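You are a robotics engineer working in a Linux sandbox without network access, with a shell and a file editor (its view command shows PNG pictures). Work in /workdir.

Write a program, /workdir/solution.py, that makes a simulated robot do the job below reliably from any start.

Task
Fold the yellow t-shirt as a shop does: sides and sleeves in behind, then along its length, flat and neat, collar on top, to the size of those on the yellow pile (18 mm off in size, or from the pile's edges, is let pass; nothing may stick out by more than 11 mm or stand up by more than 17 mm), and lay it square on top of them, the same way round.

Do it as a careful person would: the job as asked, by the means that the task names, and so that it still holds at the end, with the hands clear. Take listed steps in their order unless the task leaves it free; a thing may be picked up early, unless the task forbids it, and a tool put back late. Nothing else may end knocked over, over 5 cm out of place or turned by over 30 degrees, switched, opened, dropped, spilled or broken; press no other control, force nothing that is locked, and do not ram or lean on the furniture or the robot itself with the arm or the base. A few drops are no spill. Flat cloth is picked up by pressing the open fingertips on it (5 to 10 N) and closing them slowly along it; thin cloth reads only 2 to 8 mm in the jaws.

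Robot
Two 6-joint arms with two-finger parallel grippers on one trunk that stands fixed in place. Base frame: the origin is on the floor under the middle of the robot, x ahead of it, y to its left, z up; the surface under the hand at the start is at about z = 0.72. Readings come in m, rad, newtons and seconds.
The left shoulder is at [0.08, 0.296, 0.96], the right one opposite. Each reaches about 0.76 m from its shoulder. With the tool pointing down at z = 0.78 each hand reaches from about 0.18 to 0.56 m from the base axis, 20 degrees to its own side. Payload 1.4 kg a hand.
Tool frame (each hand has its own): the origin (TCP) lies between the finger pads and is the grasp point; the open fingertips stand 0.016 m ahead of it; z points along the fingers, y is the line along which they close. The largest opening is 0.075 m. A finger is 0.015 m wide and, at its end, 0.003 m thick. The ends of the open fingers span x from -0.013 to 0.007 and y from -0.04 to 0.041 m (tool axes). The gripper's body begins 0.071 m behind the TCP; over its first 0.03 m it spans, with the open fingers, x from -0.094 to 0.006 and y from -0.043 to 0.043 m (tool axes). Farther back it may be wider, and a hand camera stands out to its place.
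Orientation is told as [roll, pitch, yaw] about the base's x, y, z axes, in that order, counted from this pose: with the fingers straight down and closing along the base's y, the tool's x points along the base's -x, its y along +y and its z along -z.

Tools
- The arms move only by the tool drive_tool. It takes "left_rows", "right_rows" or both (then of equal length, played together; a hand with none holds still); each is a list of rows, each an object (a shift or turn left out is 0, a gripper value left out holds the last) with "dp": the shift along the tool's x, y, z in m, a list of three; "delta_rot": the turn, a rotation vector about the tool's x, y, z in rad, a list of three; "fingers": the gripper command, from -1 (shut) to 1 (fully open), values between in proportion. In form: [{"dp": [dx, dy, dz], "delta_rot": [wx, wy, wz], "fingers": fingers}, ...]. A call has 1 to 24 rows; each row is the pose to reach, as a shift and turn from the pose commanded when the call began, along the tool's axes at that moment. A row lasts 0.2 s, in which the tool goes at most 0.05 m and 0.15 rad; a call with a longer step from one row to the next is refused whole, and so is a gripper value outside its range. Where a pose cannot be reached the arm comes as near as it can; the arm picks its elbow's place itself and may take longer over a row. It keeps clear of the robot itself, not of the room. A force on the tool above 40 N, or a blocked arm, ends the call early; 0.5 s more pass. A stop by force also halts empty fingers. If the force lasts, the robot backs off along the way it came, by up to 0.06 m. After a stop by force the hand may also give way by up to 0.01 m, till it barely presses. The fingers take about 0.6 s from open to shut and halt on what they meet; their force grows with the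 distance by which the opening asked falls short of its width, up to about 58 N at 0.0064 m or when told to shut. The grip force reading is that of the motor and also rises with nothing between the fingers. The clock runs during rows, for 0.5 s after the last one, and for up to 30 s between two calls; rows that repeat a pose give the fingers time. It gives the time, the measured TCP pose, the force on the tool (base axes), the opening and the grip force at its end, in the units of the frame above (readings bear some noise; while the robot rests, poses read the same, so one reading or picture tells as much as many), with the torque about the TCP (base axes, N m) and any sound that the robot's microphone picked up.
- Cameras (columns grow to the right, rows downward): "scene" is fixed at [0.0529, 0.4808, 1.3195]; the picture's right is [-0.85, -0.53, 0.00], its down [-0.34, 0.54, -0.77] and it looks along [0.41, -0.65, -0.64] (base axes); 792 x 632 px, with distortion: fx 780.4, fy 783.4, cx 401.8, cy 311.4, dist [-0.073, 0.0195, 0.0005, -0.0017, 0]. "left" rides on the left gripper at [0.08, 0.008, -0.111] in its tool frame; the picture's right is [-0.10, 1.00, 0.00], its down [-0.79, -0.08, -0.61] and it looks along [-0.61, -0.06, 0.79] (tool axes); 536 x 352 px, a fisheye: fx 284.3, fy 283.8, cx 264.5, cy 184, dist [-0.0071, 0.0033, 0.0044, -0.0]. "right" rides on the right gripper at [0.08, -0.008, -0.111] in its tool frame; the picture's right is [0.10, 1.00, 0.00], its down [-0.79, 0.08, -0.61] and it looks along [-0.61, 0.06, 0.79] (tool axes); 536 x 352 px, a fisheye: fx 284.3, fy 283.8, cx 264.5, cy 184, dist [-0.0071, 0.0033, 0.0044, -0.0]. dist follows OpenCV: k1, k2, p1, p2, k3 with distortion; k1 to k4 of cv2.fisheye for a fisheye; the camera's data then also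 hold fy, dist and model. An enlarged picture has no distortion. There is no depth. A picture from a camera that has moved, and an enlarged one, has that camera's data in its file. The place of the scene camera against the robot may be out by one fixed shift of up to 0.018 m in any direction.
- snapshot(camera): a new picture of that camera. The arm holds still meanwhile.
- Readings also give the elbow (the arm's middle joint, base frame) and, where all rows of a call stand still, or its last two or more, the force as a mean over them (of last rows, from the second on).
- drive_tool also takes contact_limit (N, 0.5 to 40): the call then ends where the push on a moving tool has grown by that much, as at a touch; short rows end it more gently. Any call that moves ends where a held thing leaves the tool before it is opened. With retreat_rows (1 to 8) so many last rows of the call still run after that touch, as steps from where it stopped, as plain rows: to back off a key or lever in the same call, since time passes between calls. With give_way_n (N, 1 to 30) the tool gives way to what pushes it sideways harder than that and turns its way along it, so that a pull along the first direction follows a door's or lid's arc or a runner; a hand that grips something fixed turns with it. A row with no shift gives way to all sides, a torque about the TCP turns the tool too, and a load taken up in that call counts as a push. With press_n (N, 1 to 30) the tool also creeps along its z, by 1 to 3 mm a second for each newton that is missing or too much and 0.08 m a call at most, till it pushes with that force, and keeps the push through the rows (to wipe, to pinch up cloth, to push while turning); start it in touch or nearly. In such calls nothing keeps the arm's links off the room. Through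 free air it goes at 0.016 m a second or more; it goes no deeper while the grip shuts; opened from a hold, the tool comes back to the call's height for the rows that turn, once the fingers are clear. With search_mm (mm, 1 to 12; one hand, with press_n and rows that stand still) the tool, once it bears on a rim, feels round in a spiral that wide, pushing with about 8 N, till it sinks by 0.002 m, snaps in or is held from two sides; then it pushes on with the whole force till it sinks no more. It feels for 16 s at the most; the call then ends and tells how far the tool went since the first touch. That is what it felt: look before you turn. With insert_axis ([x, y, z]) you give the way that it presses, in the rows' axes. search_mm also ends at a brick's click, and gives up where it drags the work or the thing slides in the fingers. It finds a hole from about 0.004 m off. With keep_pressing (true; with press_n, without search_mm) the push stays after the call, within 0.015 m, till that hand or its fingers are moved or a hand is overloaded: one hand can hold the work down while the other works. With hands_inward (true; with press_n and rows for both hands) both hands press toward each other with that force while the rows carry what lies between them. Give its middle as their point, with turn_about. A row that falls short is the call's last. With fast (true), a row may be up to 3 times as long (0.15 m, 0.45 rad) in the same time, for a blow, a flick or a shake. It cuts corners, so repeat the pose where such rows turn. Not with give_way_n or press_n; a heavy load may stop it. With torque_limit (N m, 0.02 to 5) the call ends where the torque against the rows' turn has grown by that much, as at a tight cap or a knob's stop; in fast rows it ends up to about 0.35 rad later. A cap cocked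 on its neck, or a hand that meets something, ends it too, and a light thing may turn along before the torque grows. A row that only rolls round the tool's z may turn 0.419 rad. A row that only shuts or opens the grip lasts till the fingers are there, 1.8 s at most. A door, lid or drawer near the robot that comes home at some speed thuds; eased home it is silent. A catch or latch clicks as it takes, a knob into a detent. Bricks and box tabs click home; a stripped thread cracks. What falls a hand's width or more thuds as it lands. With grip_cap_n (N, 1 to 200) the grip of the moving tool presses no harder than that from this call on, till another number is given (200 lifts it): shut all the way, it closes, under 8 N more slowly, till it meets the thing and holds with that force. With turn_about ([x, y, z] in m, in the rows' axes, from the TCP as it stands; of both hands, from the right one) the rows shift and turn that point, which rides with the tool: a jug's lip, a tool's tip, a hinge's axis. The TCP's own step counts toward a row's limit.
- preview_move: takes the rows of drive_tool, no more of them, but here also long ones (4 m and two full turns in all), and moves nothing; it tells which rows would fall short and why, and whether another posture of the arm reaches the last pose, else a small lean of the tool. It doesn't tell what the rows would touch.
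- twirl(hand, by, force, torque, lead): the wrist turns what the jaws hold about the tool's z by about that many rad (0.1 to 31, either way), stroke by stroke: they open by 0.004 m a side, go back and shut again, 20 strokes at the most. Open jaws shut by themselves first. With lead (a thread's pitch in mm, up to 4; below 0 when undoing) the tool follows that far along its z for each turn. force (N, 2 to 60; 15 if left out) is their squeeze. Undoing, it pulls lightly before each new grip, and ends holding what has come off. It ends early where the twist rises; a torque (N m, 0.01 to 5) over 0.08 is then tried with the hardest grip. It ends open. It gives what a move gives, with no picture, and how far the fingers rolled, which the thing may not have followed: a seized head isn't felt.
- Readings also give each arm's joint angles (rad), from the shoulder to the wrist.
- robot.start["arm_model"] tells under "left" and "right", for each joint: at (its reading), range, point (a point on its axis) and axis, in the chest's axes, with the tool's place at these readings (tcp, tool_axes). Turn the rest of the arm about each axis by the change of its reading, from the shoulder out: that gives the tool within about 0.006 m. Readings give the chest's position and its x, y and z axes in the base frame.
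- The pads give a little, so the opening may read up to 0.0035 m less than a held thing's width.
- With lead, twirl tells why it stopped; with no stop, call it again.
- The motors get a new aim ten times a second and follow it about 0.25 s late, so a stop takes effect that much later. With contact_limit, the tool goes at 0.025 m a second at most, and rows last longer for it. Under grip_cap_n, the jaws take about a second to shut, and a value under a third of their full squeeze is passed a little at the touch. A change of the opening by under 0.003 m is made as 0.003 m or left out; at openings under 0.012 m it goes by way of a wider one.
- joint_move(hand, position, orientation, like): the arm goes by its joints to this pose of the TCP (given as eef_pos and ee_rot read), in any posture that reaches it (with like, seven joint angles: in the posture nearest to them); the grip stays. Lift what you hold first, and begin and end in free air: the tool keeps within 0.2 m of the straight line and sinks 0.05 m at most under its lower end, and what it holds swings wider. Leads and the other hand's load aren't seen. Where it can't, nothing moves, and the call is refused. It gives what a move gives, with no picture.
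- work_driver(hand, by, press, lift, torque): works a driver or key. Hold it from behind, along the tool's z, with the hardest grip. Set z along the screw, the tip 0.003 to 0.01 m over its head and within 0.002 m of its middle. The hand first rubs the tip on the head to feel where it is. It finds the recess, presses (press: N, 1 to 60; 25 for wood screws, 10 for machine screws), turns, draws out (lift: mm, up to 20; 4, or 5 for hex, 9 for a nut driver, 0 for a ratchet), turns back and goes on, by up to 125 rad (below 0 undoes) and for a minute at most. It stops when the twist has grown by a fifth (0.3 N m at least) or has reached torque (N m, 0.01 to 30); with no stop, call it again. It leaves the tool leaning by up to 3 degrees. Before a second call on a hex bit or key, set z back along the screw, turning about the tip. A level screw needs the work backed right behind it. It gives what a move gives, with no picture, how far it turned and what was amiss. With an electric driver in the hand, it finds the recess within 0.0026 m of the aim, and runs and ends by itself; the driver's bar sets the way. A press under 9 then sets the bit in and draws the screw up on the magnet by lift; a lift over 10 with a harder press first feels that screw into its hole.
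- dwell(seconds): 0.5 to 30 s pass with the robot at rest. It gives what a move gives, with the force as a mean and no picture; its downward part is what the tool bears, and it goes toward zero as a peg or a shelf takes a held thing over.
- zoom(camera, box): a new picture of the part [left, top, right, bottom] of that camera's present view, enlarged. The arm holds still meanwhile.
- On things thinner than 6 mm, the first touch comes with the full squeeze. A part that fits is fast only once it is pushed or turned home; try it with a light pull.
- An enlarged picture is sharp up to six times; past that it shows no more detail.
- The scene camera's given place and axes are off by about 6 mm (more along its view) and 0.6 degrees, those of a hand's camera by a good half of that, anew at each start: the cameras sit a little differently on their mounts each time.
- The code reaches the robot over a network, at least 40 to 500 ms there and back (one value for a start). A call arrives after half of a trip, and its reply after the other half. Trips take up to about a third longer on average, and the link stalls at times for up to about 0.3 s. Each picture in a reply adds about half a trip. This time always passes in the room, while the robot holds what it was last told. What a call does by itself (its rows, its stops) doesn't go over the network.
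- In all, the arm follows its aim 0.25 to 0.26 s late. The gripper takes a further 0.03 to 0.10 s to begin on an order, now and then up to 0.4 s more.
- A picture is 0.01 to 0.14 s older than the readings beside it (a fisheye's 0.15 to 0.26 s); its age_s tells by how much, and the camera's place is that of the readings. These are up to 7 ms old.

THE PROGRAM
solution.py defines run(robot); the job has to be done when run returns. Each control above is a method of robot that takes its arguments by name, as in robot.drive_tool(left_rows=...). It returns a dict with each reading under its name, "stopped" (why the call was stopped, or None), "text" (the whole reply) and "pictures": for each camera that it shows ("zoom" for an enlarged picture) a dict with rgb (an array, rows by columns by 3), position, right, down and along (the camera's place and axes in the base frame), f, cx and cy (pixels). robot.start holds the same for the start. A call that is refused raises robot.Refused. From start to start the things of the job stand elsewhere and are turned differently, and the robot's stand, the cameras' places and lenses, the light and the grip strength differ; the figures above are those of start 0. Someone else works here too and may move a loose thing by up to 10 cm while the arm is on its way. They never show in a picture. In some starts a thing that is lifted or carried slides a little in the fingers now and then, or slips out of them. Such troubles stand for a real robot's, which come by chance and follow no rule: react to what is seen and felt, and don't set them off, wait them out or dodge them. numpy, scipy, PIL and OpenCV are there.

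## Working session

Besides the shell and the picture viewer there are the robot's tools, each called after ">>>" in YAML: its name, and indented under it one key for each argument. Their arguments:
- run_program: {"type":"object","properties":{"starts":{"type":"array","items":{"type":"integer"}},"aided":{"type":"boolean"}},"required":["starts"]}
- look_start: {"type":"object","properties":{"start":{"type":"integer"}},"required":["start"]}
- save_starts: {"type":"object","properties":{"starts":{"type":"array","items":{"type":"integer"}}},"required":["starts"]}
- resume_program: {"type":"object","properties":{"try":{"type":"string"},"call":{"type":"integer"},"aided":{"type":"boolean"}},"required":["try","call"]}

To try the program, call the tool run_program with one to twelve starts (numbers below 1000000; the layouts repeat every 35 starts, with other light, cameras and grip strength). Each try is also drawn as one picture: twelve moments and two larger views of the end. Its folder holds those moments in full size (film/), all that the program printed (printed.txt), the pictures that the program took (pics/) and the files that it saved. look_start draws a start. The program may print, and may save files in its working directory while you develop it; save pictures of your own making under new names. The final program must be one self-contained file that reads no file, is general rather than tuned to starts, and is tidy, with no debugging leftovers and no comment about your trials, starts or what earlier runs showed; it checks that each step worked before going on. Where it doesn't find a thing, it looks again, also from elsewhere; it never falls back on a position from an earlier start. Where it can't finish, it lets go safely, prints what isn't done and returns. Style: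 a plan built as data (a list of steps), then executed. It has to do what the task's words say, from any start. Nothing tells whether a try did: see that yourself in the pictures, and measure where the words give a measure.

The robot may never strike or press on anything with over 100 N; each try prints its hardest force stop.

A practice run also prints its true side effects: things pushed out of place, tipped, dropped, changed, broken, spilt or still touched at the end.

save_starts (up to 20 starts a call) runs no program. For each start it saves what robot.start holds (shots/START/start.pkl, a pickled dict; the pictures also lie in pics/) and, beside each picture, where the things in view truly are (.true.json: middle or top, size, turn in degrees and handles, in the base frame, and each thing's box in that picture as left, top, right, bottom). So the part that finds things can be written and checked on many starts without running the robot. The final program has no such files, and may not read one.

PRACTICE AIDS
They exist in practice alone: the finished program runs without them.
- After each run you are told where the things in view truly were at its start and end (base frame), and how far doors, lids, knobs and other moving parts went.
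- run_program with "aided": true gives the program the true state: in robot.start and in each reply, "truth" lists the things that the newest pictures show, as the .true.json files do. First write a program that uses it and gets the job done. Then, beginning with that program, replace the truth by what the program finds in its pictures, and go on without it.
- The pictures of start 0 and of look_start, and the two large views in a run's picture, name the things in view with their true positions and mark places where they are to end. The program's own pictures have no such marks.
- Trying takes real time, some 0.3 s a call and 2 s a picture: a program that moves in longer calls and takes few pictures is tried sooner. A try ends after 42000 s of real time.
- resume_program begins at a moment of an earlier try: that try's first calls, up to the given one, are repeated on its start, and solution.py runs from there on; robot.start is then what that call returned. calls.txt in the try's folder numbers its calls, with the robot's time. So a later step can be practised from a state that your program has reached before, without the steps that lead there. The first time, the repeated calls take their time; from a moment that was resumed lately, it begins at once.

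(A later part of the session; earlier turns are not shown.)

```bash
cd /workdir && ls && wc -l src/*.py && cat src/a_geom.py
```

```text
cal1.py
cal2.py
cal3.py
cal4.py
cal5.py
cam.py
e1.py
e2.py
e3.py
e4.py
e5.py
e6.py
fake.py
kin.py
lg.py
lib0.py
lib1.py
lib2.py
mk5.py
mk6.py
mkvar.py
mont.py
off.py
p1.py
p2.py
p3.py
pics
pl1.py
rep.py
runs
seg.py
shots
solution.py
src
start0
t1.py
t10.py
t11.py
t12.py
t13.py
t2.py
t3.py
t4.py
t5.py
t6.py
t7.py
t8.py
t9.py
tfake.py
tmp
truths.py
v
vis0.py
  163 src/a_geom.py
  191 src/b_vision.py
   40 src/c_shapes.py
  104 src/d_move.py
  302 src/e_job.py
  800 total
"""Fold the yellow t-shirt as a shop does and lay it on the yellow pile.

The shirt is turned on the table till both hands reach its left side, pinched there, lifted and laid
down in a zigzag, which folds both sides in behind. The strip is turned back, pinched across its
middle and laid on the pile, which is drawn within reach for that and pushed back afterwards.
"""
from collections import namedtuple

import cv2
import numpy as np
from scipy.interpolate import PchipInterpolator
from scipy.spatial.transform import Rotation

HANDS = ("left", "right")
TABLE = 0.72                          # height of the table top
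TOOL_DOWN = np.diag([-1.0, 1.0, -1.0])
FINGERTIP = 0.016                     # how far the fingertips stand ahead of the TCP
WIDE = 0.075                          # the largest opening


class Trouble(Exception):
    """A step did not work."""


# ---------------------------------------------------------------- geometry
# A pose is (x, y, z, yaw, tilt, lean) of the fingertips, in m and degrees. The fingers close across
# the yaw; tilt swings them forward along it, lean to its right. The camera rides behind them.

def unit(degrees):
    return np.array([np.cos(np.radians(degrees)), np.sin(np.radians(degrees))])


def bearing(vector):
    return np.degrees(np.arctan2(vector[1], vector[0]))


def skew(v):
    return np.array([[0, -v[2], v[1]], [v[2], 0, -v[0]], [-v[1], v[0], 0]])


def turned(rotvec):
    return cv2.Rodrigues(np.asarray(rotvec, float))[0]


def rotvec(matrix):
    return cv2.Rodrigues(matrix)[0].ravel()


def squared_up(axes):
    u, _, vt = np.linalg.svd(np.array(axes, float).T)
    return u @ vt


def tool_axes(yaw, tilt, lean):
    yaw, tilt, lean = np.radians([yaw, tilt, lean])
    return turned([0, 0, yaw]) @ turned([-lean, 0, 0]) @ turned([0, -tilt, 0]) @ TOOL_DOWN


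def eased(count):
    """Fractions of a way, one for each row, slow at both ends."""
    t = np.arange(1, count + 1) / count
    return t - 0.8 * np.sin(2 * np.pi * t) / (2 * np.pi)


def curve(waypoints, count):
    """Rows along a smooth curve through waypoints that begin with x, y, z."""
    waypoints = np.array(waypoints, float)
    way = np.r_[0, np.cumsum(np.linalg.norm(np.diff(waypoints[:, :3], axis=0), axis=1) + 1e-4)]
    return PchipInterpolator(way / way[-1], waypoints)(eased(count))


# ---------------------------------------------------------------- arms
# An arm's error is what its readings leave out: six joint offsets (rad) and a shift (m).

ERROR_SPREAD = np.r_[np.radians([0.8, 0.5, 0.6, 2.0, 1.8, 2.2]), 0.003, 0.003, 0.005]
PLAY = np.r_[np.radians([0.1, 0.1, 0.15, 0.7, 0.5, 0.4]), 0.0015, 0.0015, 0.002]
JOINTS = [0, 1, 3, 4, 5, 6]           # the seventh listed joint is fixed


class Arm:
    """One arm's kinematics, its latest readings and its estimated error."""

    def __init__(self, hand, start):
        model, chest = start["arm_model"][hand], np.array(start["chest position"])
        axes = np.array(model["axis"])[JOINTS]
        self.hand = hand
        self.zero = np.array(model["at"])[JOINTS]
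        self.points = np.array(model["point"])[JOINTS] + chest
        self.axes = axes / np.linalg.norm(axes, axis=1, keepdims=True)
        self.zero_axes = squared_up(model["tool_axes"])
        self.zero_tip = np.array(model["tcp"]) + chest + self.zero_axes[:, 2] * FINGERTIP
        self.limits = np.array(model["range"])[JOINTS] + [0.07, -0.07]
        self.limits[2, 0] = 0.72      # a nearly straight elbow misreads forces
        self.usual_error = np.zeros(9)
        self.error = np.zeros(9)
        self.read(start)
        self.pose = np.r_[self.tip(), np.degrees(start[hand + "_ee_rot"][2]), 0, 0]

    def read(self, reply):
        self.tcp = np.array(reply[self.hand + "_eef_pos"])
        self.rotation = Rotation.from_euler("xyz", reply[self.hand + "_ee_rot"]).as_matrix() @ TOOL_DOWN
        self.joints = np.array(reply[self.hand + "_joint angles"])[JOINTS]
        self.opening = reply[self.hand + "_opening"]

    def forward(self, joints):
        """Fingertip, tool axes, and how a turn of each joint shifts and turns the fingertip."""
        rotation, shift, points, axes = np.eye(3), np.zeros(3), np.zeros((6, 3)), np.zeros((6, 3))
        for i in range(6):
            points[i], axes[i] = rotation @ self.points[i] + shift, rotation @ self.axes[i]
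            rotation = rotation @ turned(self.axes[i] * (joints[i] - self.zero[i]))
            shift = points[i] - rotation @ self.points[i]
        tip = rotation @ self.zero_tip + shift
        return tip, rotation @ self.zero_axes, np.vstack([np.cross(axes, tip - points).T, axes.T])

    def error_effect(self, joints, point=None):
        """The matrix that takes an error to the shift and turn of the fingertip, or of a point on the hand."""
        tip, _, effect = self.forward(joints)
        if point is not None:
            effect[:3] -= skew(point - tip) @ effect[3:]
        return np.hstack([effect, np.eye(6, 3)])

    def tip(self):
        """Where the fingertips truly are."""
        return self.tcp + self.rotation[:, 2] * FINGERTIP + self.error_effect(self.joints)[:3] @ self.error

    def inverse(self, tip, rotation, joints):
        """Joints that put the fingertips there, with the nearest orientation that the arm can take."""
        weight = np.r_[1, 1, 1, 0.02, 0.02, 0.02]
        for _ in range(30):
            now, axes, effect = self.forward(joints)
            miss, effect, free = weight * np.r_[tip - now, rotvec(rotation @ axes.T)], weight[:, None] * effect, np.ones(6, bool)
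            for _ in range(3):
                step = np.linalg.solve((effect * free).T @ (effect * free) + 2e-5 * np.eye(6), (effect * free).T @ miss)
                stuck = free & np.where(step < 0, joints <= self.limits[:, 0], joints >= self.limits[:, 1])
                if not stuck.any():
                    break
                free &= ~stuck
            size = np.abs(step).max()
            joints = np.clip(joints + step * min(1, 0.3 / max(size, 1e-9)), *self.limits.T)
            if size < 2e-3:
                break
        return joints

    def tilt_needed(self, place, yaw):
        """The least tilt with which the fingertips reach a place on the table, both at one height."""
        for tilt in range(0, 42, 3):
            axes = tool_axes(yaw, tilt, 0)
            reached = self.forward(self.inverse(np.r_[place, TABLE + 0.04], axes, self.zero))[1]
            if np.linalg.norm(rotvec(axes @ reached.T)) < 0.015:
                break
        return tilt

    def aims(self, poses):
        """The TCP places and tool axes to command so that the fingertips truly take these poses."""
        aims, joints = [], self.joints
        for pose in poses:
            slip = self.error_effect(joints) @ self.error
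            tip = pose[:3] - slip[:3]
            joints = self.inverse(tip, turned(-slip[3:]) @ tool_axes(*pose[3:]), joints)
            axes = self.forward(joints)[1]
            aims.append((tip - axes[:, 2] * FINGERTIP, axes))
        return aims
```

```bash
cd /workdir && cat src/b_vision.py src/c_shapes.py
```

```text
# ---------------------------------------------------------------- seeing

class Picture:
    """A hand camera's picture with the table's colour as white, and the arm's posture at the time."""

    def __init__(self, data, arm):
        image = cv2.GaussianBlur(data["rgb"].astype(np.float32), (0, 0), 0.8) + 3
        few = image[::4, ::4].reshape(-1, 3)
        palest = few.min(1)
        pale = few[(palest >= np.percentile(palest, 88)) & (palest > 0.62 * few.max(1))]
        self.image = image / (np.median(pale, 0) if len(pale) > 30 else np.float32(220))
        self.focal, self.middle = np.array([data["f"], data["fy"]]), np.array([data["cx"], data["cy"]])
        self.lens = np.r_[np.array(data["dist"])[3::-1], 1]
        self.axes, self.place = squared_up([data["right"], data["down"], data["along"]]), np.array(data["position"])
        self.arm, self.effect = arm, arm.error_effect(arm.joints, self.place)
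        self.error = arm.usual_error

    def camera(self):
        slip = self.effect @ self.error
        return self.place + slip[:3], turned(slip[3:]) @ self.axes

    def pixels(self, points):
        place, axes = self.camera()
        seen = (points - place) @ axes
        aside = np.hypot(seen[..., 0], seen[..., 1]) + 1e-9
        angle = np.arctan2(aside, seen[..., 2])
        return self.middle + self.focal * seen[..., :2] * (angle * np.polyval(self.lens, angle ** 2) / aside)[..., None]

    def rays(self, pixels):
        """Directions in the camera's axes."""
        flat = (pixels - self.middle) / self.focal
        angle = radius = np.linalg.norm(flat, axis=1) + 1e-9
        for _ in range(3):
            angle = radius / np.polyval(self.lens, angle ** 2)
        return np.c_[flat * (np.sin(angle) / radius)[:, None], np.cos(angle)]

    def colours(self, pixels):
        """At a grid of pixels: yellowness, whether it is yellow cloth, whether it is white."""
        colour = cv2.remap(self.image, pixels.astype(np.float32), None, cv2.INTER_LINEAR)
        red, green, blue = np.moveaxis(colour, -1, 0)
        tint = green - blue
        cloth = (tint > 0.42 * green) & (green > 0.2) & (red < 1.45 * green)
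        return tint, cloth, (np.abs(tint) < 0.22 * green) & (green > 0.36)

    def edges(self, points, normals, reach):
        """Where cloth gives way to white along each normal: found or not, the pixel, and metres per pixel."""
        count, steps = 41, np.linspace(-reach, reach, 41)
        pixels = self.pixels(points[:, None] + normals[:, None] * steps[:, None])
        tint, cloth, white = self.colours(pixels)
        pitch = np.linalg.norm(pixels[:, -1] - pixels[:, 0], axis=1) / (count - 1) + 1e-3
        wide = np.clip(np.round(3 / pitch), 1, 9).astype(int)
        narrow, line = np.maximum(wide // 3, 1), np.arange(len(points))

        def at(values, offset):
            return values[line[:, None], np.clip(np.arange(count) + offset[:, None], 0, count - 1)]

        fall = (at(tint, -narrow) - at(tint, narrow)) * (1 - 0.3 * np.abs(steps) / reach)
        fall *= at(cloth, -wide) & (at(tint, wide) < 0.3 * at(tint, -wide)) & at(white, 2 * wide)
        best = fall.argmax(1)
        found = (fall[line, best] > 0.02) & (best > 0) & (best < count - 1)
        return found, pixels[line, best], (steps[1] - steps[0]) / pitch


class Shape:
    """A thing's outline and white badge as edge points in its own axes (u toward the collar, v to its left).

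    corners: rows of u, v, z, clockwise. rough: how far the edges' height may be out.
    give(point, normal): how far the edge there moves outward with each of the numbers that describe
    the ways in which the thing may differ from its outline. spread: the usual size of those numbers.
    """

    def __init__(self, corners, badge, rough, give=None, spread=(), keep=None, tall=False):
        self.corners, self.badge, self.rough = np.array(corners, float), np.array(badge), rough
        self.spread, self.tall = np.array(spread, float), tall
        edge = []
        for a, b in zip(self.corners, np.roll(self.corners, -1, 0)):
            length = np.linalg.norm(b[:2] - a[:2])
            if length > 0.015:
                normal = np.array([a[1] - b[1], b[0] - a[0], 0]) / length
                edge += [(a + (b - a) * k / length, normal, False) for k in np.linspace(0.006, length - 0.006, int(length / 0.012))]
        for angle in range(0, 360, 18):
            edge.append((self.badge + np.r_[BADGE_RADIUS * unit(angle), 0], np.r_[-unit(angle), 0], True))
        edge = [e for e in edge if keep is None or keep(e[0])]
        self.points, self.normals, self.on_badge = (np.array(column) for column in zip(*edge))
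        self.give = np.array([give(p, n) if give and not badge else 0 * self.spread for p, n, badge in edge])

    def stencil(self, heading, cell):
        """A top view for matching: positive on cloth, negative on the badge and just outside."""
        half = int((np.linalg.norm(self.corners[:, :2], axis=1).max() + 0.03) / cell)
        axes = np.array([unit(heading), unit(heading + 90)]) / cell
        inside = np.zeros((2 * half + 1, 2 * half + 1), np.float32)
        cv2.fillPoly(inside, [np.int32(np.round(self.corners[:, :2] @ axes + half))], 1)
        stencil = 2 * inside - cv2.dilate(inside, np.ones((9, 9)))
        cv2.circle(stencil, tuple(int(k) for k in np.round(self.badge[:2] @ axes + half)), int(BADGE_RADIUS / cell), -2, -1)
        return stencil


class Thing:
    """Where a shape lies: its origin, its heading in degrees, and how it differs from its outline."""

    def __init__(self, shape, place, heading, form=None):
        self.shape, self.place, self.heading = shape, np.array(place, float), float(heading)
        self.form = 0 * shape.spread if form is None else form
        self.edge_count, self.agreement = 0, 0.0

    def at(self, u, v):
        return self.place + u * unit(self.heading) + v * unit(self.heading + 90)

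    def outline(self):
        axes = turned([0, 0, np.radians(self.heading)]).T
        normals = self.shape.normals @ axes
        return self.shape.points @ axes + np.r_[self.place, 0] + normals * (self.shape.give @ self.form)[:, None], normals


def search(pictures, shape, area, headings):
    """The best match of a shape, its origin within an area (x from, x to, y from, y to), in a top view."""
    cell = 0.006
    stencils = [shape.stencil(heading, cell) for heading in headings]
    margin = len(stencils[0]) // 2 * cell
    x, y = np.meshgrid(np.arange(area[0] - margin, area[1] + margin + cell, cell), np.arange(area[2] - margin, area[3] + margin + cell, cell))
    votes = np.zeros(x.shape, np.float32)
    for picture in pictures:
        _, cloth, white = picture.colours(picture.pixels(np.dstack([x, y, np.full(x.shape, shape.badge[2])])))
        votes += cloth.astype(np.float32) - white
    matches = [cv2.minMaxLoc(cv2.matchTemplate(np.clip(votes, -1, 1), stencil, cv2.TM_CCORR)) for stencil in stencils]
    best = int(np.argmax([match[1] for match in matches]))
    return Thing(shape, np.array([area[0], area[2]]) + cell * np.array(matches[best][3]), headings[best])


def fit(pictures, guess, doubt=0.05, arm_doubt=PLAY, reaches=(0.045, 0.03, 0.018, 0.01, 0.008)):
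    """Move a thing's outline onto the edges in the pictures, and refine the arms' errors with it.

    The unknowns are the thing's place, heading and form, an error for each arm and some play for each picture.
    """
    shape, size = guess.shape, 3 + len(guess.form)
    spread = np.r_[doubt, doubt, doubt * 4, shape.spread, np.tile(arm_doubt, 2), np.tile(PLAY, len(pictures))]
    slots = [(size + 9 * HANDS.index(p.arm.hand) + np.arange(9), size + 18 + 9 * i + np.arange(9)) for i, p in enumerate(pictures)]
    unknown = np.zeros(len(spread))

    def apply():
        for picture, (shared, own) in zip(pictures, slots):
            picture.error = picture.arm.usual_error + unknown[shared] + unknown[own]
        return Thing(shape, guess.place + unknown[:2], guess.heading + np.degrees(unknown[2]), guess.form + unknown[3:size])

    def slant(picture, points, normals):
        """How far each edge seems to move inward when it rises by one unit."""
        back = picture.camera()[0] - points
        return (back * normals).sum(1) / back[:, 2]

    def in_sight(picture, points, normals):
        """Grazing views tell nothing, and a tall thing's near sides show its lower layers, not its outline."""
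        slants = slant(picture, points, normals)
        steep = np.linalg.norm(picture.camera()[0] - points, axis=1) < 3 * (picture.camera()[0][2] - points[:, 2])
        return steep & (np.abs(slants) * shape.rough < 0.006) & (shape.on_badge | ~((slants > 0.02) & shape.tall))

    thing = apply()
    for reach in reaches:
        points, normals = thing.outline()
        marks = []
        for picture in pictures:
            found, pixels, grain = picture.edges(points, normals, reach)
            found &= in_sight(picture, points, normals)
            noise = np.sqrt(grain ** 2 + (shape.rough * slant(picture, points, normals)) ** 2 + 0.002 ** 2)
            marks.append((found, picture.rays(pixels[found]), noise[found]))
        for _ in range(2):
            normal_matrix, pull, thing_count = np.diag(spread ** -2.0), unknown * spread ** -2.0, 0
            for picture, (shared, own), (found, rays, noise) in zip(pictures, slots, marks):
                place, axes = picture.camera()
                point, normal, way = points[found], normals[found], rays @ axes.T
                way *= ((point[:, 2] - place[2]) / way[:, 2])[:, None]
                miss = ((place + way - point) * normal).sum(1)
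                slide = np.c_[normal[:, :2], -(normal * way).sum(1) / way[:, 2]]
                slope = np.zeros((len(miss), len(unknown)))
                slope[:, :2], slope[:, 3:size] = -normal[:, :2], -shape.give[found]
                slope[:, 2] = -np.cross(place + way - np.r_[thing.place, 0], normal)[:, 2]
                slope[:, shared] = slope[:, own] = np.c_[slide, np.cross(way, slide)] @ picture.effect
                weight = 1 / noise ** 2 / (1 + (miss / np.maximum(1.5 * noise, reach / 4)) ** 2)
                normal_matrix += (slope.T * weight) @ slope
                pull += (slope.T * weight) @ miss
                thing_count += int((np.abs(miss) < 2 * noise).sum())
            unknown -= np.linalg.solve(normal_matrix, pull)
            thing = apply()
            points, normals = thing.outline()
    wrong = 0
    for picture in pictures:
        _, cloth, white = picture.colours(picture.pixels(points[:, None] + normals[:, None] * np.array([[-0.012], [0.012]])))
        wrong += int(((white[:, 0] | cloth[:, 1]) & in_sight(picture, points, normals) & ~shape.on_badge).sum())
    thing.edge_count, thing.agreement = thing_count, thing_count / max(thing_count + wrong, 1)
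    return thing


# ---------------------------------------------------------------- the shirts

BADGE_RADIUS = 0.030
HEM = -0.2435                         # the shirt's origin lies halfway along it, where it is folded
BADGE = 0.1165
NECK = [(0.2435, 0.071), (0.257, 0.059), (0.2465, 0.038), (0.242, 0.015)]
SIDE = [(HEM, 0.184), (0.0515, 0.185), (0.0385, 0.222), (0.1395, 0.286), (0.2155, 0.150)]
WIDTH, LENGTH, PILE_TOP = 0.215, 0.244, TABLE + 0.058
HALF_STRIP = 0.099                    # narrower than the pile: the side folds roll outward in the last fold


def both_sides(half, height):
    return [(u, v, height) for u, v in half] + [(u, -v, height) for u, v in reversed(half)]


def strip_give(point, normal):
    """Each long edge may stand in or out at the hem, the middle and the shoulder; the hem may shift and slant."""
    along = [np.interp(point[0], [HEM, 0, 0.22], k) for k in np.eye(3)]
    return np.r_[np.multiply(along, normal[1] > 0.9), np.multiply(along, normal[1] < -0.9),
                 np.multiply([1, point[1] / 0.1], normal[0] < -0.9)]


def folded_give(point, normal):
    """Each of the four edges may stand in or out, and slant."""
    sides = np.array([normal[0], -normal[0], normal[1], -normal[1]]) > 0.7
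    return np.r_[sides, sides * point[[1, 1, 0, 0]] / 0.1]


SHIRT = Shape(both_sides(SIDE + NECK, TABLE + 0.0035), (BADGE, 0, TABLE + 0.006), 0.002)
FLAP = Shape(SHIRT.corners, SHIRT.badge, 0.002, keep=lambda point: point[1] > 0.17)
STRIP = Shape(both_sides([(HEM, HALF_STRIP), (0.229, HALF_STRIP)] + NECK, TABLE + 0.010), (BADGE, 0, TABLE + 0.011), 0.004,
              strip_give, [0.012] * 6 + [0.004, 0.008])
PILE = Shape([(u, v, TABLE + 0.048) for u, v in [
    (-0.106, 0.090), (-0.052, 0.098), (0.024, 0.103), (0.090, 0.103), (0.123, 0.072), (0.120, -0.050), (0.113, -0.090),
    (0.090, -0.112), (0.0, -0.112), (-0.050, -0.108), (-0.110, -0.099), (-0.114, -0.040), (-0.110, 0.045)]],
    (-0.014, 0.003, TABLE + 0.053), 0.003, tall=True)
FOLDED = Shape(both_sides([(-0.122, 0.108), (0.105, 0.108), (0.122, 0.075)], PILE_TOP + 0.012),
               (BADGE - 0.122, 0, PILE_TOP + 0.02), 0.004, folded_give, [0.01] * 4 + [0.006] * 4, tall=True)
PILE_NEAR_HALF = Shape(PILE.corners, PILE.badge, 0.003, keep=lambda point: point[0] < 0, tall=True)
```

```bash
cd /workdir && cat src/d_move.py
```

```text
# ---------------------------------------------------------------- moving

ROW_SHIFT, ROW_TURN, CALL_ROWS = 0.048, 0.145, 24
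HOLDING = 0.0012                      # shut jaws that read wider than this have cloth between them


def finger_command(opening):
    return float(np.clip(2 * opening / WIDE - 1, -1, 1))


def abreast(rows, facing):
    """Both hands' poses from rows of x, y, z, heading, lean, span, left tilt, right tilt.

    The hands either follow each other along the heading and lean to its right,
    or face each other across it and lean along it.
    """
    x, y, z, heading, lean, span, *tilts = np.atleast_2d(rows).T
    paths = {}
    for hand, side, tilt in zip(HANDS, (1, -1), tilts):
        out = side * span / 2 * unit(heading + 90 * facing)
        yaw, swing = (heading - 90 * side, -side * lean) if facing else (heading, lean)
        paths[hand] = np.column_stack([x + out[0], y + out[1], z, yaw, tilt, swing])
    return paths


class Hands:
    """Both arms, with their grips and cameras."""

    def __init__(self, robot):
        self.robot = robot
        self.arms = {hand: Arm(hand, robot.start) for hand in HANDS}

    def drive(self, rows, **options):
        try:
            reply = self.robot.drive_tool(**{hand + "_rows": rows[hand] for hand in rows}, **options)
        except self.robot.Refused as refusal:
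            raise Trouble(f"a move was refused: {refusal}") from refusal
        for arm in self.arms.values():
            arm.read(reply)
        if reply["stopped"]:
            raise Trouble(f"a move was stopped: {reply['stopped']}")

    def follow(self, paths, opening=None, **options):
        """Take the fingertips through poses, a row for each, with more rows where a step is too long."""
        arms = [self.arms[hand] for hand in paths]
        stages = [[(arm.tcp, arm.rotation) for arm in arms]]
        for stage in zip(*(arm.aims(np.atleast_2d(paths[arm.hand])) for arm in arms)):
            steps = [(p0, r0, p1 - p0, rotvec(r0.T @ r1)) for (p0, r0), (p1, r1) in zip(stages[-1], stage)]
            count = 1 + int(max(max(np.linalg.norm(shift) / ROW_SHIFT, np.linalg.norm(turn) / ROW_TURN) for *_, shift, turn in steps))
            stages += [[(p0 + shift * k, r0 @ turned(turn * k)) for p0, r0, shift, turn in steps] for k in np.arange(1, count + 1) / count]
        grip = {} if opening is None else {"fingers": finger_command(opening)}
        for arm in arms:
            arm.pose = np.atleast_2d(paths[arm.hand])[-1]
        for first in range(0, len(stages) - 1, CALL_ROWS):
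            begin, *chunk = stages[first:first + CALL_ROWS + 1]
            self.drive({arm.hand: [{"dp": (r0.T @ (stage[i][0] - p0)).tolist(), "delta_rot": rotvec(r0.T @ stage[i][1]).tolist(), **grip}
                                   for stage in chunk] for i, (arm, (p0, r0)) in enumerate(zip(arms, begin))}, **options)

    def move(self, goals, opening=None):
        """Go straight to a pose for each hand, and come to rest gently."""
        begins = {hand: self.now(hand) for hand in goals}
        ways = {hand: np.ravel(goals[hand]) - begins[hand] for hand in goals}
        count = 3 + int(max(max(np.linalg.norm(way[:3]) / 0.028, np.linalg.norm(way[3:]) / 5) for way in ways.values()))
        self.follow({hand: begins[hand] + eased(count)[:, None] * ways[hand] for hand in goals}, opening)

    def now(self, hand):
        return np.r_[self.arms[hand].tip(), self.arms[hand].pose[3:]]

    def shifted(self, hands, shift):
        return {hand: self.now(hand) + np.r_[shift, 0, 0, 0] for hand in hands}

    def press(self, poses, force, opening):
        """Set the open fingertips down at these poses and press."""
        self.move(poses, opening)
        self.drive({hand: [{"dp": [0, 0, 0]}] * 4 for hand in poses}, press_n=force)

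    def slide(self, paths, force, opening):
        """Come down at the start of each path, press, take what lies there along the paths, and rise."""
        self.move({hand: path[0] + [0, 0, 0.07, 0, 0, 0] for hand, path in paths.items()}, opening)
        self.press({hand: path[0] for hand, path in paths.items()}, force, opening)
        self.follow({hand: path[1:] - path[0] + self.now(hand) for hand, path in paths.items()}, press_n=force)
        self.move(self.shifted(paths, [0, 0, 0.07]))

    def pinch(self, poses, opening):
        """Pick up flat cloth: press the open fingertips on it and close them slowly."""
        self.press(poses, 5, opening)
        rows = [{"fingers": finger_command(opening * k)} for k in (0.67, 0.33, 0, 0)]
        self.drive({hand: rows for hand in poses}, press_n=5)
        self.check_hold()

    def check_hold(self):
        for hand, arm in self.arms.items():
            if arm.opening < HOLDING:
                raise Trouble(f"the {hand} hand holds no cloth")

    def release(self, away):
        """Open a little, then leave upward and to the side."""
        leave = np.outer([0, 0.02, 0.04, 0.4, 1], np.r_[away, 0.065, 0, 0, 0])
        self.follow({hand: self.now(hand) + leave for hand in HANDS}, 0.03)

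    def look(self, hands=HANDS):
        return [Picture(self.robot.snapshot(camera=hand)["pictures"][hand], self.arms[hand]) for hand in hands]
```

```bash
cd /workdir && cat src/e_job.py
```

```text
# ---------------------------------------------------------------- the job

ELSEWHERE = np.array([[0, 0, 0, 0, 0, 0], [0.03, 0.04, 0.05, 15, 0, 0], [-0.02, -0.04, 0.07, -15, -8, 0]])
SURVEY = [{"left": [0.28, 0.20, 0.975, -10, 0, 0], "right": [0.28, -0.30, 0.975, -10, 0, 0]},
          {"left": [0.28, 0.20, 0.975, -35, 0, 0], "right": [0.28, -0.15, 0.975, 25, 0, 0]}]
SLANT = 50                            # the heading at which both hands reach the shirt's left side
SIDE_PINCHES = {"left": (0.1965, 0.095), "right": (HEM + 0.045, 0.095)}
SIDE_SPAN = 0.395
SIDE_END = -0.018
STRIP_PLACE = np.array([0.43, 0.115])
FOLD_SPAN, FOLD_TILTS = 0.16, (25, 20)
FOLD_AT = 0.003
LANDING, FOLD_END, FOLD_HEIGHT, FOLD_LEAN = 0.13, -0.108, 0.014, 28


class Job:
    """The hands, and the shirt and the pile as last seen."""

    def __init__(self, robot):
        self.hands = Hands(robot)
        self.shirt = self.pile = self.home = None
        self.attempt = 0

    def sight(self, pictures, guess, doubt, least_edges=25):
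        """The thing as the pictures show it, or None. The hands are then steered by what they saw."""
        thing = fit(pictures, guess, doubt, 1.5 * PLAY)
        if thing.edge_count < least_edges or thing.agreement < 0.75:
            return None
        for picture in pictures:
            picture.arm.error = picture.error
        return thing

    def find(self, expected, view, name):
        """Look for a thing round the place where it is expected, from elsewhere if need be."""
        x, y = expected.place
        for shift in ELSEWHERE:
            for hand in view:
                self.hands.arms[hand].error = self.hands.arms[hand].usual_error
            self.hands.move({hand: view[hand] + shift for hand in view}, WIDE)
            pictures = self.hands.look(view)
            guess = search(pictures, expected.shape, (x - 0.13, x + 0.13, y - 0.13, y + 0.13), expected.heading + np.arange(-60, 61, 6))
            guess.form = expected.form
            thing = self.sight(pictures, guess, 0.05, 40)
            if thing:
                return thing
        raise Trouble(f"the {name} is not to be seen as it should lie")

    def find_shirt(self, expected):
        y = expected.place[1]
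        view = {"left": [0.30, y + 0.17, 0.965, -15, 0, 0], "right": [0.28, min(y - 0.17, -0.1), 0.965, 22, 0, 0]}
        self.shirt = self.find(expected, view, "shirt")

    def find_pile(self, expected):
        self.pile = self.find(expected, {"right": [*expected.at(-0.05, 0), 0.96, expected.heading, 0, 0]}, "pile")

    def aim_at_shirt(self, poses_for, heights):
        """Come down on the shirt by stages, and see it anew from each."""
        for height in heights:
            self.hands.move(poses_for(height))
            seen = self.sight(self.hands.look(), self.shirt, 0.03)
            if seen is None:
                raise Trouble("the shirt is not where it was seen")
            self.shirt = seen

    def turn(self, place, heading, points, yaw, opening, delay):
        """Slide the shirt to a new place and heading under both hands; delay holds the shift back."""
        shirt, count = self.shirt, int(np.clip(abs(heading - self.shirt.heading) / 4.4, 10, 22))
        paths = {hand: [] for hand in HANDS}
        for k in np.r_[0, eased(count)]:
            stage = Thing(shirt.shape, shirt.place + (place - shirt.place) * k ** delay, shirt.heading + (heading - shirt.heading) * k)
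            for hand, point in zip(HANDS, np.array(points) * (1 + 0.01 * k)):
                paths[hand].append([*stage.at(*point), shirt.shape.badge[2], stage.heading + yaw, 0, 0])
        self.hands.slide({hand: np.array(path) for hand, path in paths.items()}, 5, opening)
        self.shirt = Thing(shirt.shape, place, heading, shirt.form)

    def pile_left(self):
        return max(self.pile.at(u, WIDTH / 2 + 0.008)[1] for u in (-LENGTH / 2, LENGTH / 2))

    def let_go(self):
        """Lay down what the hands hold, open them and raise them."""
        hands = self.hands
        if any(HOLDING < arm.opening < 0.015 for arm in hands.arms.values()):
            tips = [arm.tip() for arm in hands.arms.values()]
            floor = PILE_TOP if any(np.linalg.norm(tip[:2] - self.pile.place) < 0.2 for tip in tips) else TABLE
            goals = hands.shifted(HANDS, [0, 0, min(floor + 0.03 - min(tip[2] for tip in tips), 0)])
            hands.move({hand: goal * [1, 1, 1, 1, 1, 0.4] for hand, goal in goals.items()})
            hands.release([0, 0])
        hands.move({hand: np.r_[hands.now(hand)[:2], max(hands.now(hand)[2], 0.88), hands.now(hand)[3:]] for hand in HANDS})


def survey(job):
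    """Find the shirt and the pile, and learn the arms' errors from the shirt's known outline."""
    pictures = []
    for view in SURVEY:
        job.hands.move({hand: view[hand] + ELSEWHERE[job.attempt] for hand in HANDS}, WIDE)
        pictures += job.hands.look()
    guess = search(pictures, SHIRT, (0.28, 0.64, -0.2, 0.28), np.arange(-40, 41, 5))
    shirt = fit(pictures, guess, 0.05, ERROR_SPREAD, (0.06, 0.045, 0.03, 0.018, 0.01, 0.008))
    if shirt.edge_count < 120 or shirt.agreement < 0.85:
        raise Trouble("no yellow t-shirt is seen lying flat")
    for arm in job.hands.arms.values():
        arm.usual_error = arm.error = np.mean([picture.error for picture in pictures if picture.arm is arm], 0)
    job.shirt = shirt
    area = (0.22, 0.58, -0.64, min(shirt.place[1] - 0.27, -0.18))
    job.pile = search([picture for picture in pictures if picture.arm.hand == "right"], PILE, area, np.arange(-40, 41, 5))


def pile_is_seen(job):
    job.find_pile(job.pile)


def turn_shirt(job):
    job.find_shirt(job.shirt)
    shirt = job.shirt
    room = np.clip(job.pile_left() + 0.315 - shirt.place[1], 0, 0.03) * (job.attempt == 0)
    sleeve = np.clip(0.62 - shirt.at(0, 0.17)[0], 0.08, 0.105)
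    job.turn(np.array([0.495, shirt.place[1] + room]), SLANT, [(sleeve, 0.17), (-0.14, -0.12)], 0, 0.05, 1)


def side_is_in_reach(job):
    job.find_shirt(job.shirt)
    if abs(job.shirt.heading - SLANT) > 12 or job.shirt.at(*SIDE_PINCHES["right"])[0] < 0.245 or job.shirt.at(*SIDE_PINCHES["left"])[0] > 0.58:
        raise Trouble("the shirt's left side is out of reach")


def fold_sides(job):
    """Hang the shirt from its left fold, lay its right side down, and lay the body back over it."""
    hands = job.hands
    tilt = hands.arms["left"].tilt_needed(job.shirt.at(*SIDE_PINCHES["left"]), job.shirt.heading)

    def over(height):
        return {hand: [*job.shirt.at(*SIDE_PINCHES[hand]), TABLE + height, job.shirt.heading, tilt * (hand == "left"), 0] for hand in HANDS}

    job.aim_at_shirt(over, (0.09, 0.04))
    hands.pinch(over(0.005), 0.03 + 0.015 * job.attempt)
    middle, heading = job.shirt.at(*np.mean(list(SIDE_PINCHES.values()), 0)), job.shirt.heading
    origin = np.array([0.34, max(job.pile_left() + 0.275, min(0, job.shirt.place[1] + 0.04))])

    def at(out, height, lean):
        return [*(origin + out * unit(-3)), TABLE + height, 87, lean, SIDE_SPAN, 8, 0]

    lifted = [*(middle + [0.012, -0.008]), TABLE + 0.08, heading + 2, 7, SIDE_SPAN, tilt, 0]
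    swung = [*((middle + origin) / 2 + [0.02, 0]), TABLE + 0.27, (heading + 87) / 2, 26, SIDE_SPAN, tilt / 2 + 8, 4]
    hanging, spread, end = at(0, 0.41, 42), at(0.19, 0.2, 28), SIDE_END
    for waypoints, count in [
            ([[*middle, TABLE + 0.005, heading, 0, SIDE_SPAN, tilt, 0], lifted], 4),
            ([lifted, swung, hanging], 13),
            ([hanging, at(0.02, 0.37, 40), spread], 10),
            ([spread, at(end + 0.118, 0.118, 25), at(end + 0.022, 0.035, 25), at(end, 0.014, 25)], 12)]:
        hands.follow(abreast(curve(waypoints, count), facing=False))
        hands.check_hold()
    hands.release([-0.02, 0])
    job.shirt = Thing(STRIP, origin + (end + HALF_STRIP) * unit(-3), 87)


def sides_are_in(job):
    job.find_shirt(job.shirt)


def turn_strip(job):
    job.turn(STRIP_PLACE, np.clip(job.pile.heading / 2, -6, 6) - 3, [(0.115, 0.06), (-0.105, -0.06)], -45, WIDE, 2)


def strip_is_ahead(job):
    job.find_shirt(job.shirt)
    if abs(job.shirt.heading) > 16 or np.linalg.norm(job.shirt.place - STRIP_PLACE) > 0.04:
        raise Trouble("the strip does not lie straight ahead")


def near_place(job):
    """Where both hands reach the pile."""
    return np.array([np.clip(job.home.place[0], 0.385, 0.415), -0.18])


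def fetch_pile(job):
    job.find_pile(job.pile)
    pile = job.pile
    job.home = job.home or pile
    way = near_place(job) - pile.place
    steps = np.r_[0, eased(int(np.clip(np.linalg.norm(way) / 0.015, 5, 24)))]
    job.hands.slide({"right": np.array([[*(pile.place + way * k), PILE_TOP, pile.heading, 0, 0] for k in steps])}, 10, WIDE)
    job.pile = Thing(PILE, pile.place + way, pile.heading)


def pile_is_near(job):
    job.find_pile(job.pile)
    if np.linalg.norm(job.pile.place - near_place(job)) > 0.022:
        raise Trouble("the pile is not within reach of both hands")


def fold_onto_pile(job):
    """Hang the strip from its middle, and lay both halves on the pile, the hem's half below."""
    hands = job.hands

    def across(height, span=FOLD_SPAN, lean=0):
        left, right = job.shirt.form[:3], job.shirt.form[3:6]
        hem, middle, shoulder = (left - right) / 2
        heading = job.shirt.heading + np.degrees((shoulder - hem) / 0.46)
        return [*job.shirt.at(FOLD_AT, (hem + middle + shoulder) / 3), TABLE + height, heading, lean, span, *FOLD_TILTS]

    def on_pile(along, height, lean):
        return [*job.pile.at(along, 0), PILE_TOP + height, job.pile.heading, lean, FOLD_SPAN, FOLD_TILTS[0] + 5 * (height > 0.2), FOLD_TILTS[1]]

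    def carry(waypoints, count):
        hands.follow(abreast(curve(waypoints, count), facing=True))
        hands.check_hold()

    def see_pile(shape):
        seen = job.sight(hands.look(), Thing(shape, job.pile.place, job.pile.heading), 0.02)
        job.pile = Thing(PILE, seen.place, seen.heading) if seen else job.pile

    job.aim_at_shirt(lambda height: abreast(across(height, FOLD_SPAN + height - 0.04), facing=True), (0.15, 0.05))
    hands.pinch(abreast(across(0.009), facing=True), 0.04 + 0.015 * job.attempt)
    carry([across(0.009), across(0.08, lean=4)], 4)
    hanging = np.add(across(0.33, lean=32), [0.01, -0.06, 0, (job.pile.heading - job.shirt.heading) / 2, 0, 0, 0, 0])
    carry([across(0.08, lean=4), across(0.17, lean=12), hanging, on_pile(LANDING + 0.005, 0.29, 45)], 17)
    see_pile(PILE)
    carry([on_pile(LANDING + 0.005, 0.29, 45), on_pile(LANDING, 0.235, 42), on_pile(0.01, 0.125, 33)], 9)
    see_pile(PILE_NEAR_HALF)
    carry([on_pile(0.01, 0.125, 33), on_pile(-0.07, 0.055, FOLD_LEAN), on_pile(FOLD_END + 0.012, 0.027, FOLD_LEAN), on_pile(FOLD_END, FOLD_HEIGHT, FOLD_LEAN)], 10)
    hands.release(-0.015 * unit(job.pile.heading))
    hands.move({"left": [0.3, 0.2, 0.96, -30, 0, 0], "right": [*job.pile.at(-0.05, -0.06), 0.96, job.pile.heading + 20, 0, 0]}, WIDE)
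    job.shirt = Thing(FOLDED, job.pile.place, job.pile.heading)


def shirt_is_on_pile(job):
    job.find_pile(job.shirt)


def return_pile(job):
    """Push on the lowest shirt, along a line through the pile's middle."""
    if job.home is None:
        return
    hands, pile = job.hands, job.pile
    way = job.home.place - pile.place
    aside = np.clip(bearing(way) + 90 - pile.heading, -22, 22)
    direction = unit(pile.heading - 90 + aside)
    touch = pile.place - direction * (WIDTH / 2 + 0.007) / np.cos(np.radians(aside))

    def at(travel, z):
        return [*(touch + direction * travel), z, pile.heading + 90, -15, 0]

    travel = way @ direction
    hands.move({"right": at(-0.04, 0.88)}, WIDE)
    hands.move({"right": at(-0.04, TABLE + 0.011)})
    hands.follow({"right": curve([at(-0.04, TABLE + 0.011), at(travel, TABLE + 0.011)], int(np.clip(travel / 0.013 + 4, 6, 24)))})
    hands.follow({"right": curve([at(travel, TABLE + 0.011), at(travel - 0.025, TABLE + 0.02), at(travel - 0.035, 0.88)], 7)})
    job.pile = Thing(pile.shape, pile.place + direction * travel, pile.heading, pile.form)


def pile_is_home(job):
    if job.home is None:
        return
    job.find_pile(job.pile)
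    way = job.home.place - job.pile.place
    if np.linalg.norm(way) > 0.02 and way @ unit(job.pile.heading - 90) > 0.012:
        raise Trouble("the pile is not back in its place")


Step = namedtuple("Step", "name action check tries tidying", defaults=(3, False))

PLAN = [
    Step("find the shirt and the pile", survey, pile_is_seen),
    Step("turn the shirt within reach of both hands", turn_shirt, side_is_in_reach),
    Step("fold the sides and sleeves in behind", fold_sides, sides_are_in),
    Step("turn the shirt back", turn_strip, strip_is_ahead),
    Step("draw the pile within reach", fetch_pile, pile_is_near, 4),
    Step("fold the shirt along its length onto the pile", fold_onto_pile, shirt_is_on_pile),
    Step("push the pile back to its place", return_pile, pile_is_home, 4, True),
]


def carry_out(job, step):
    """Do a step till its check passes. Gives what is wrong in the end, or None."""
    for job.attempt in range(step.tries):
        try:
            if job.attempt and step.action in (fold_sides, turn_strip, fold_onto_pile):
                job.find_shirt(job.shirt)
            step.action(job)
            step.check(job)
            return None
        except Trouble as trouble:
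            wrong = trouble
            try:
                job.let_go()
            except Trouble:
                break
    return wrong


def run(robot):
    job, failed = Job(robot), False
    for step in PLAN:
        if failed and not step.tidying:
            print(f"Not done: {step.name}.")
            continue
        wrong = carry_out(job, step)
        if wrong:
            print(f"Not done: {step.name} ({wrong}).")
            failed = True
```

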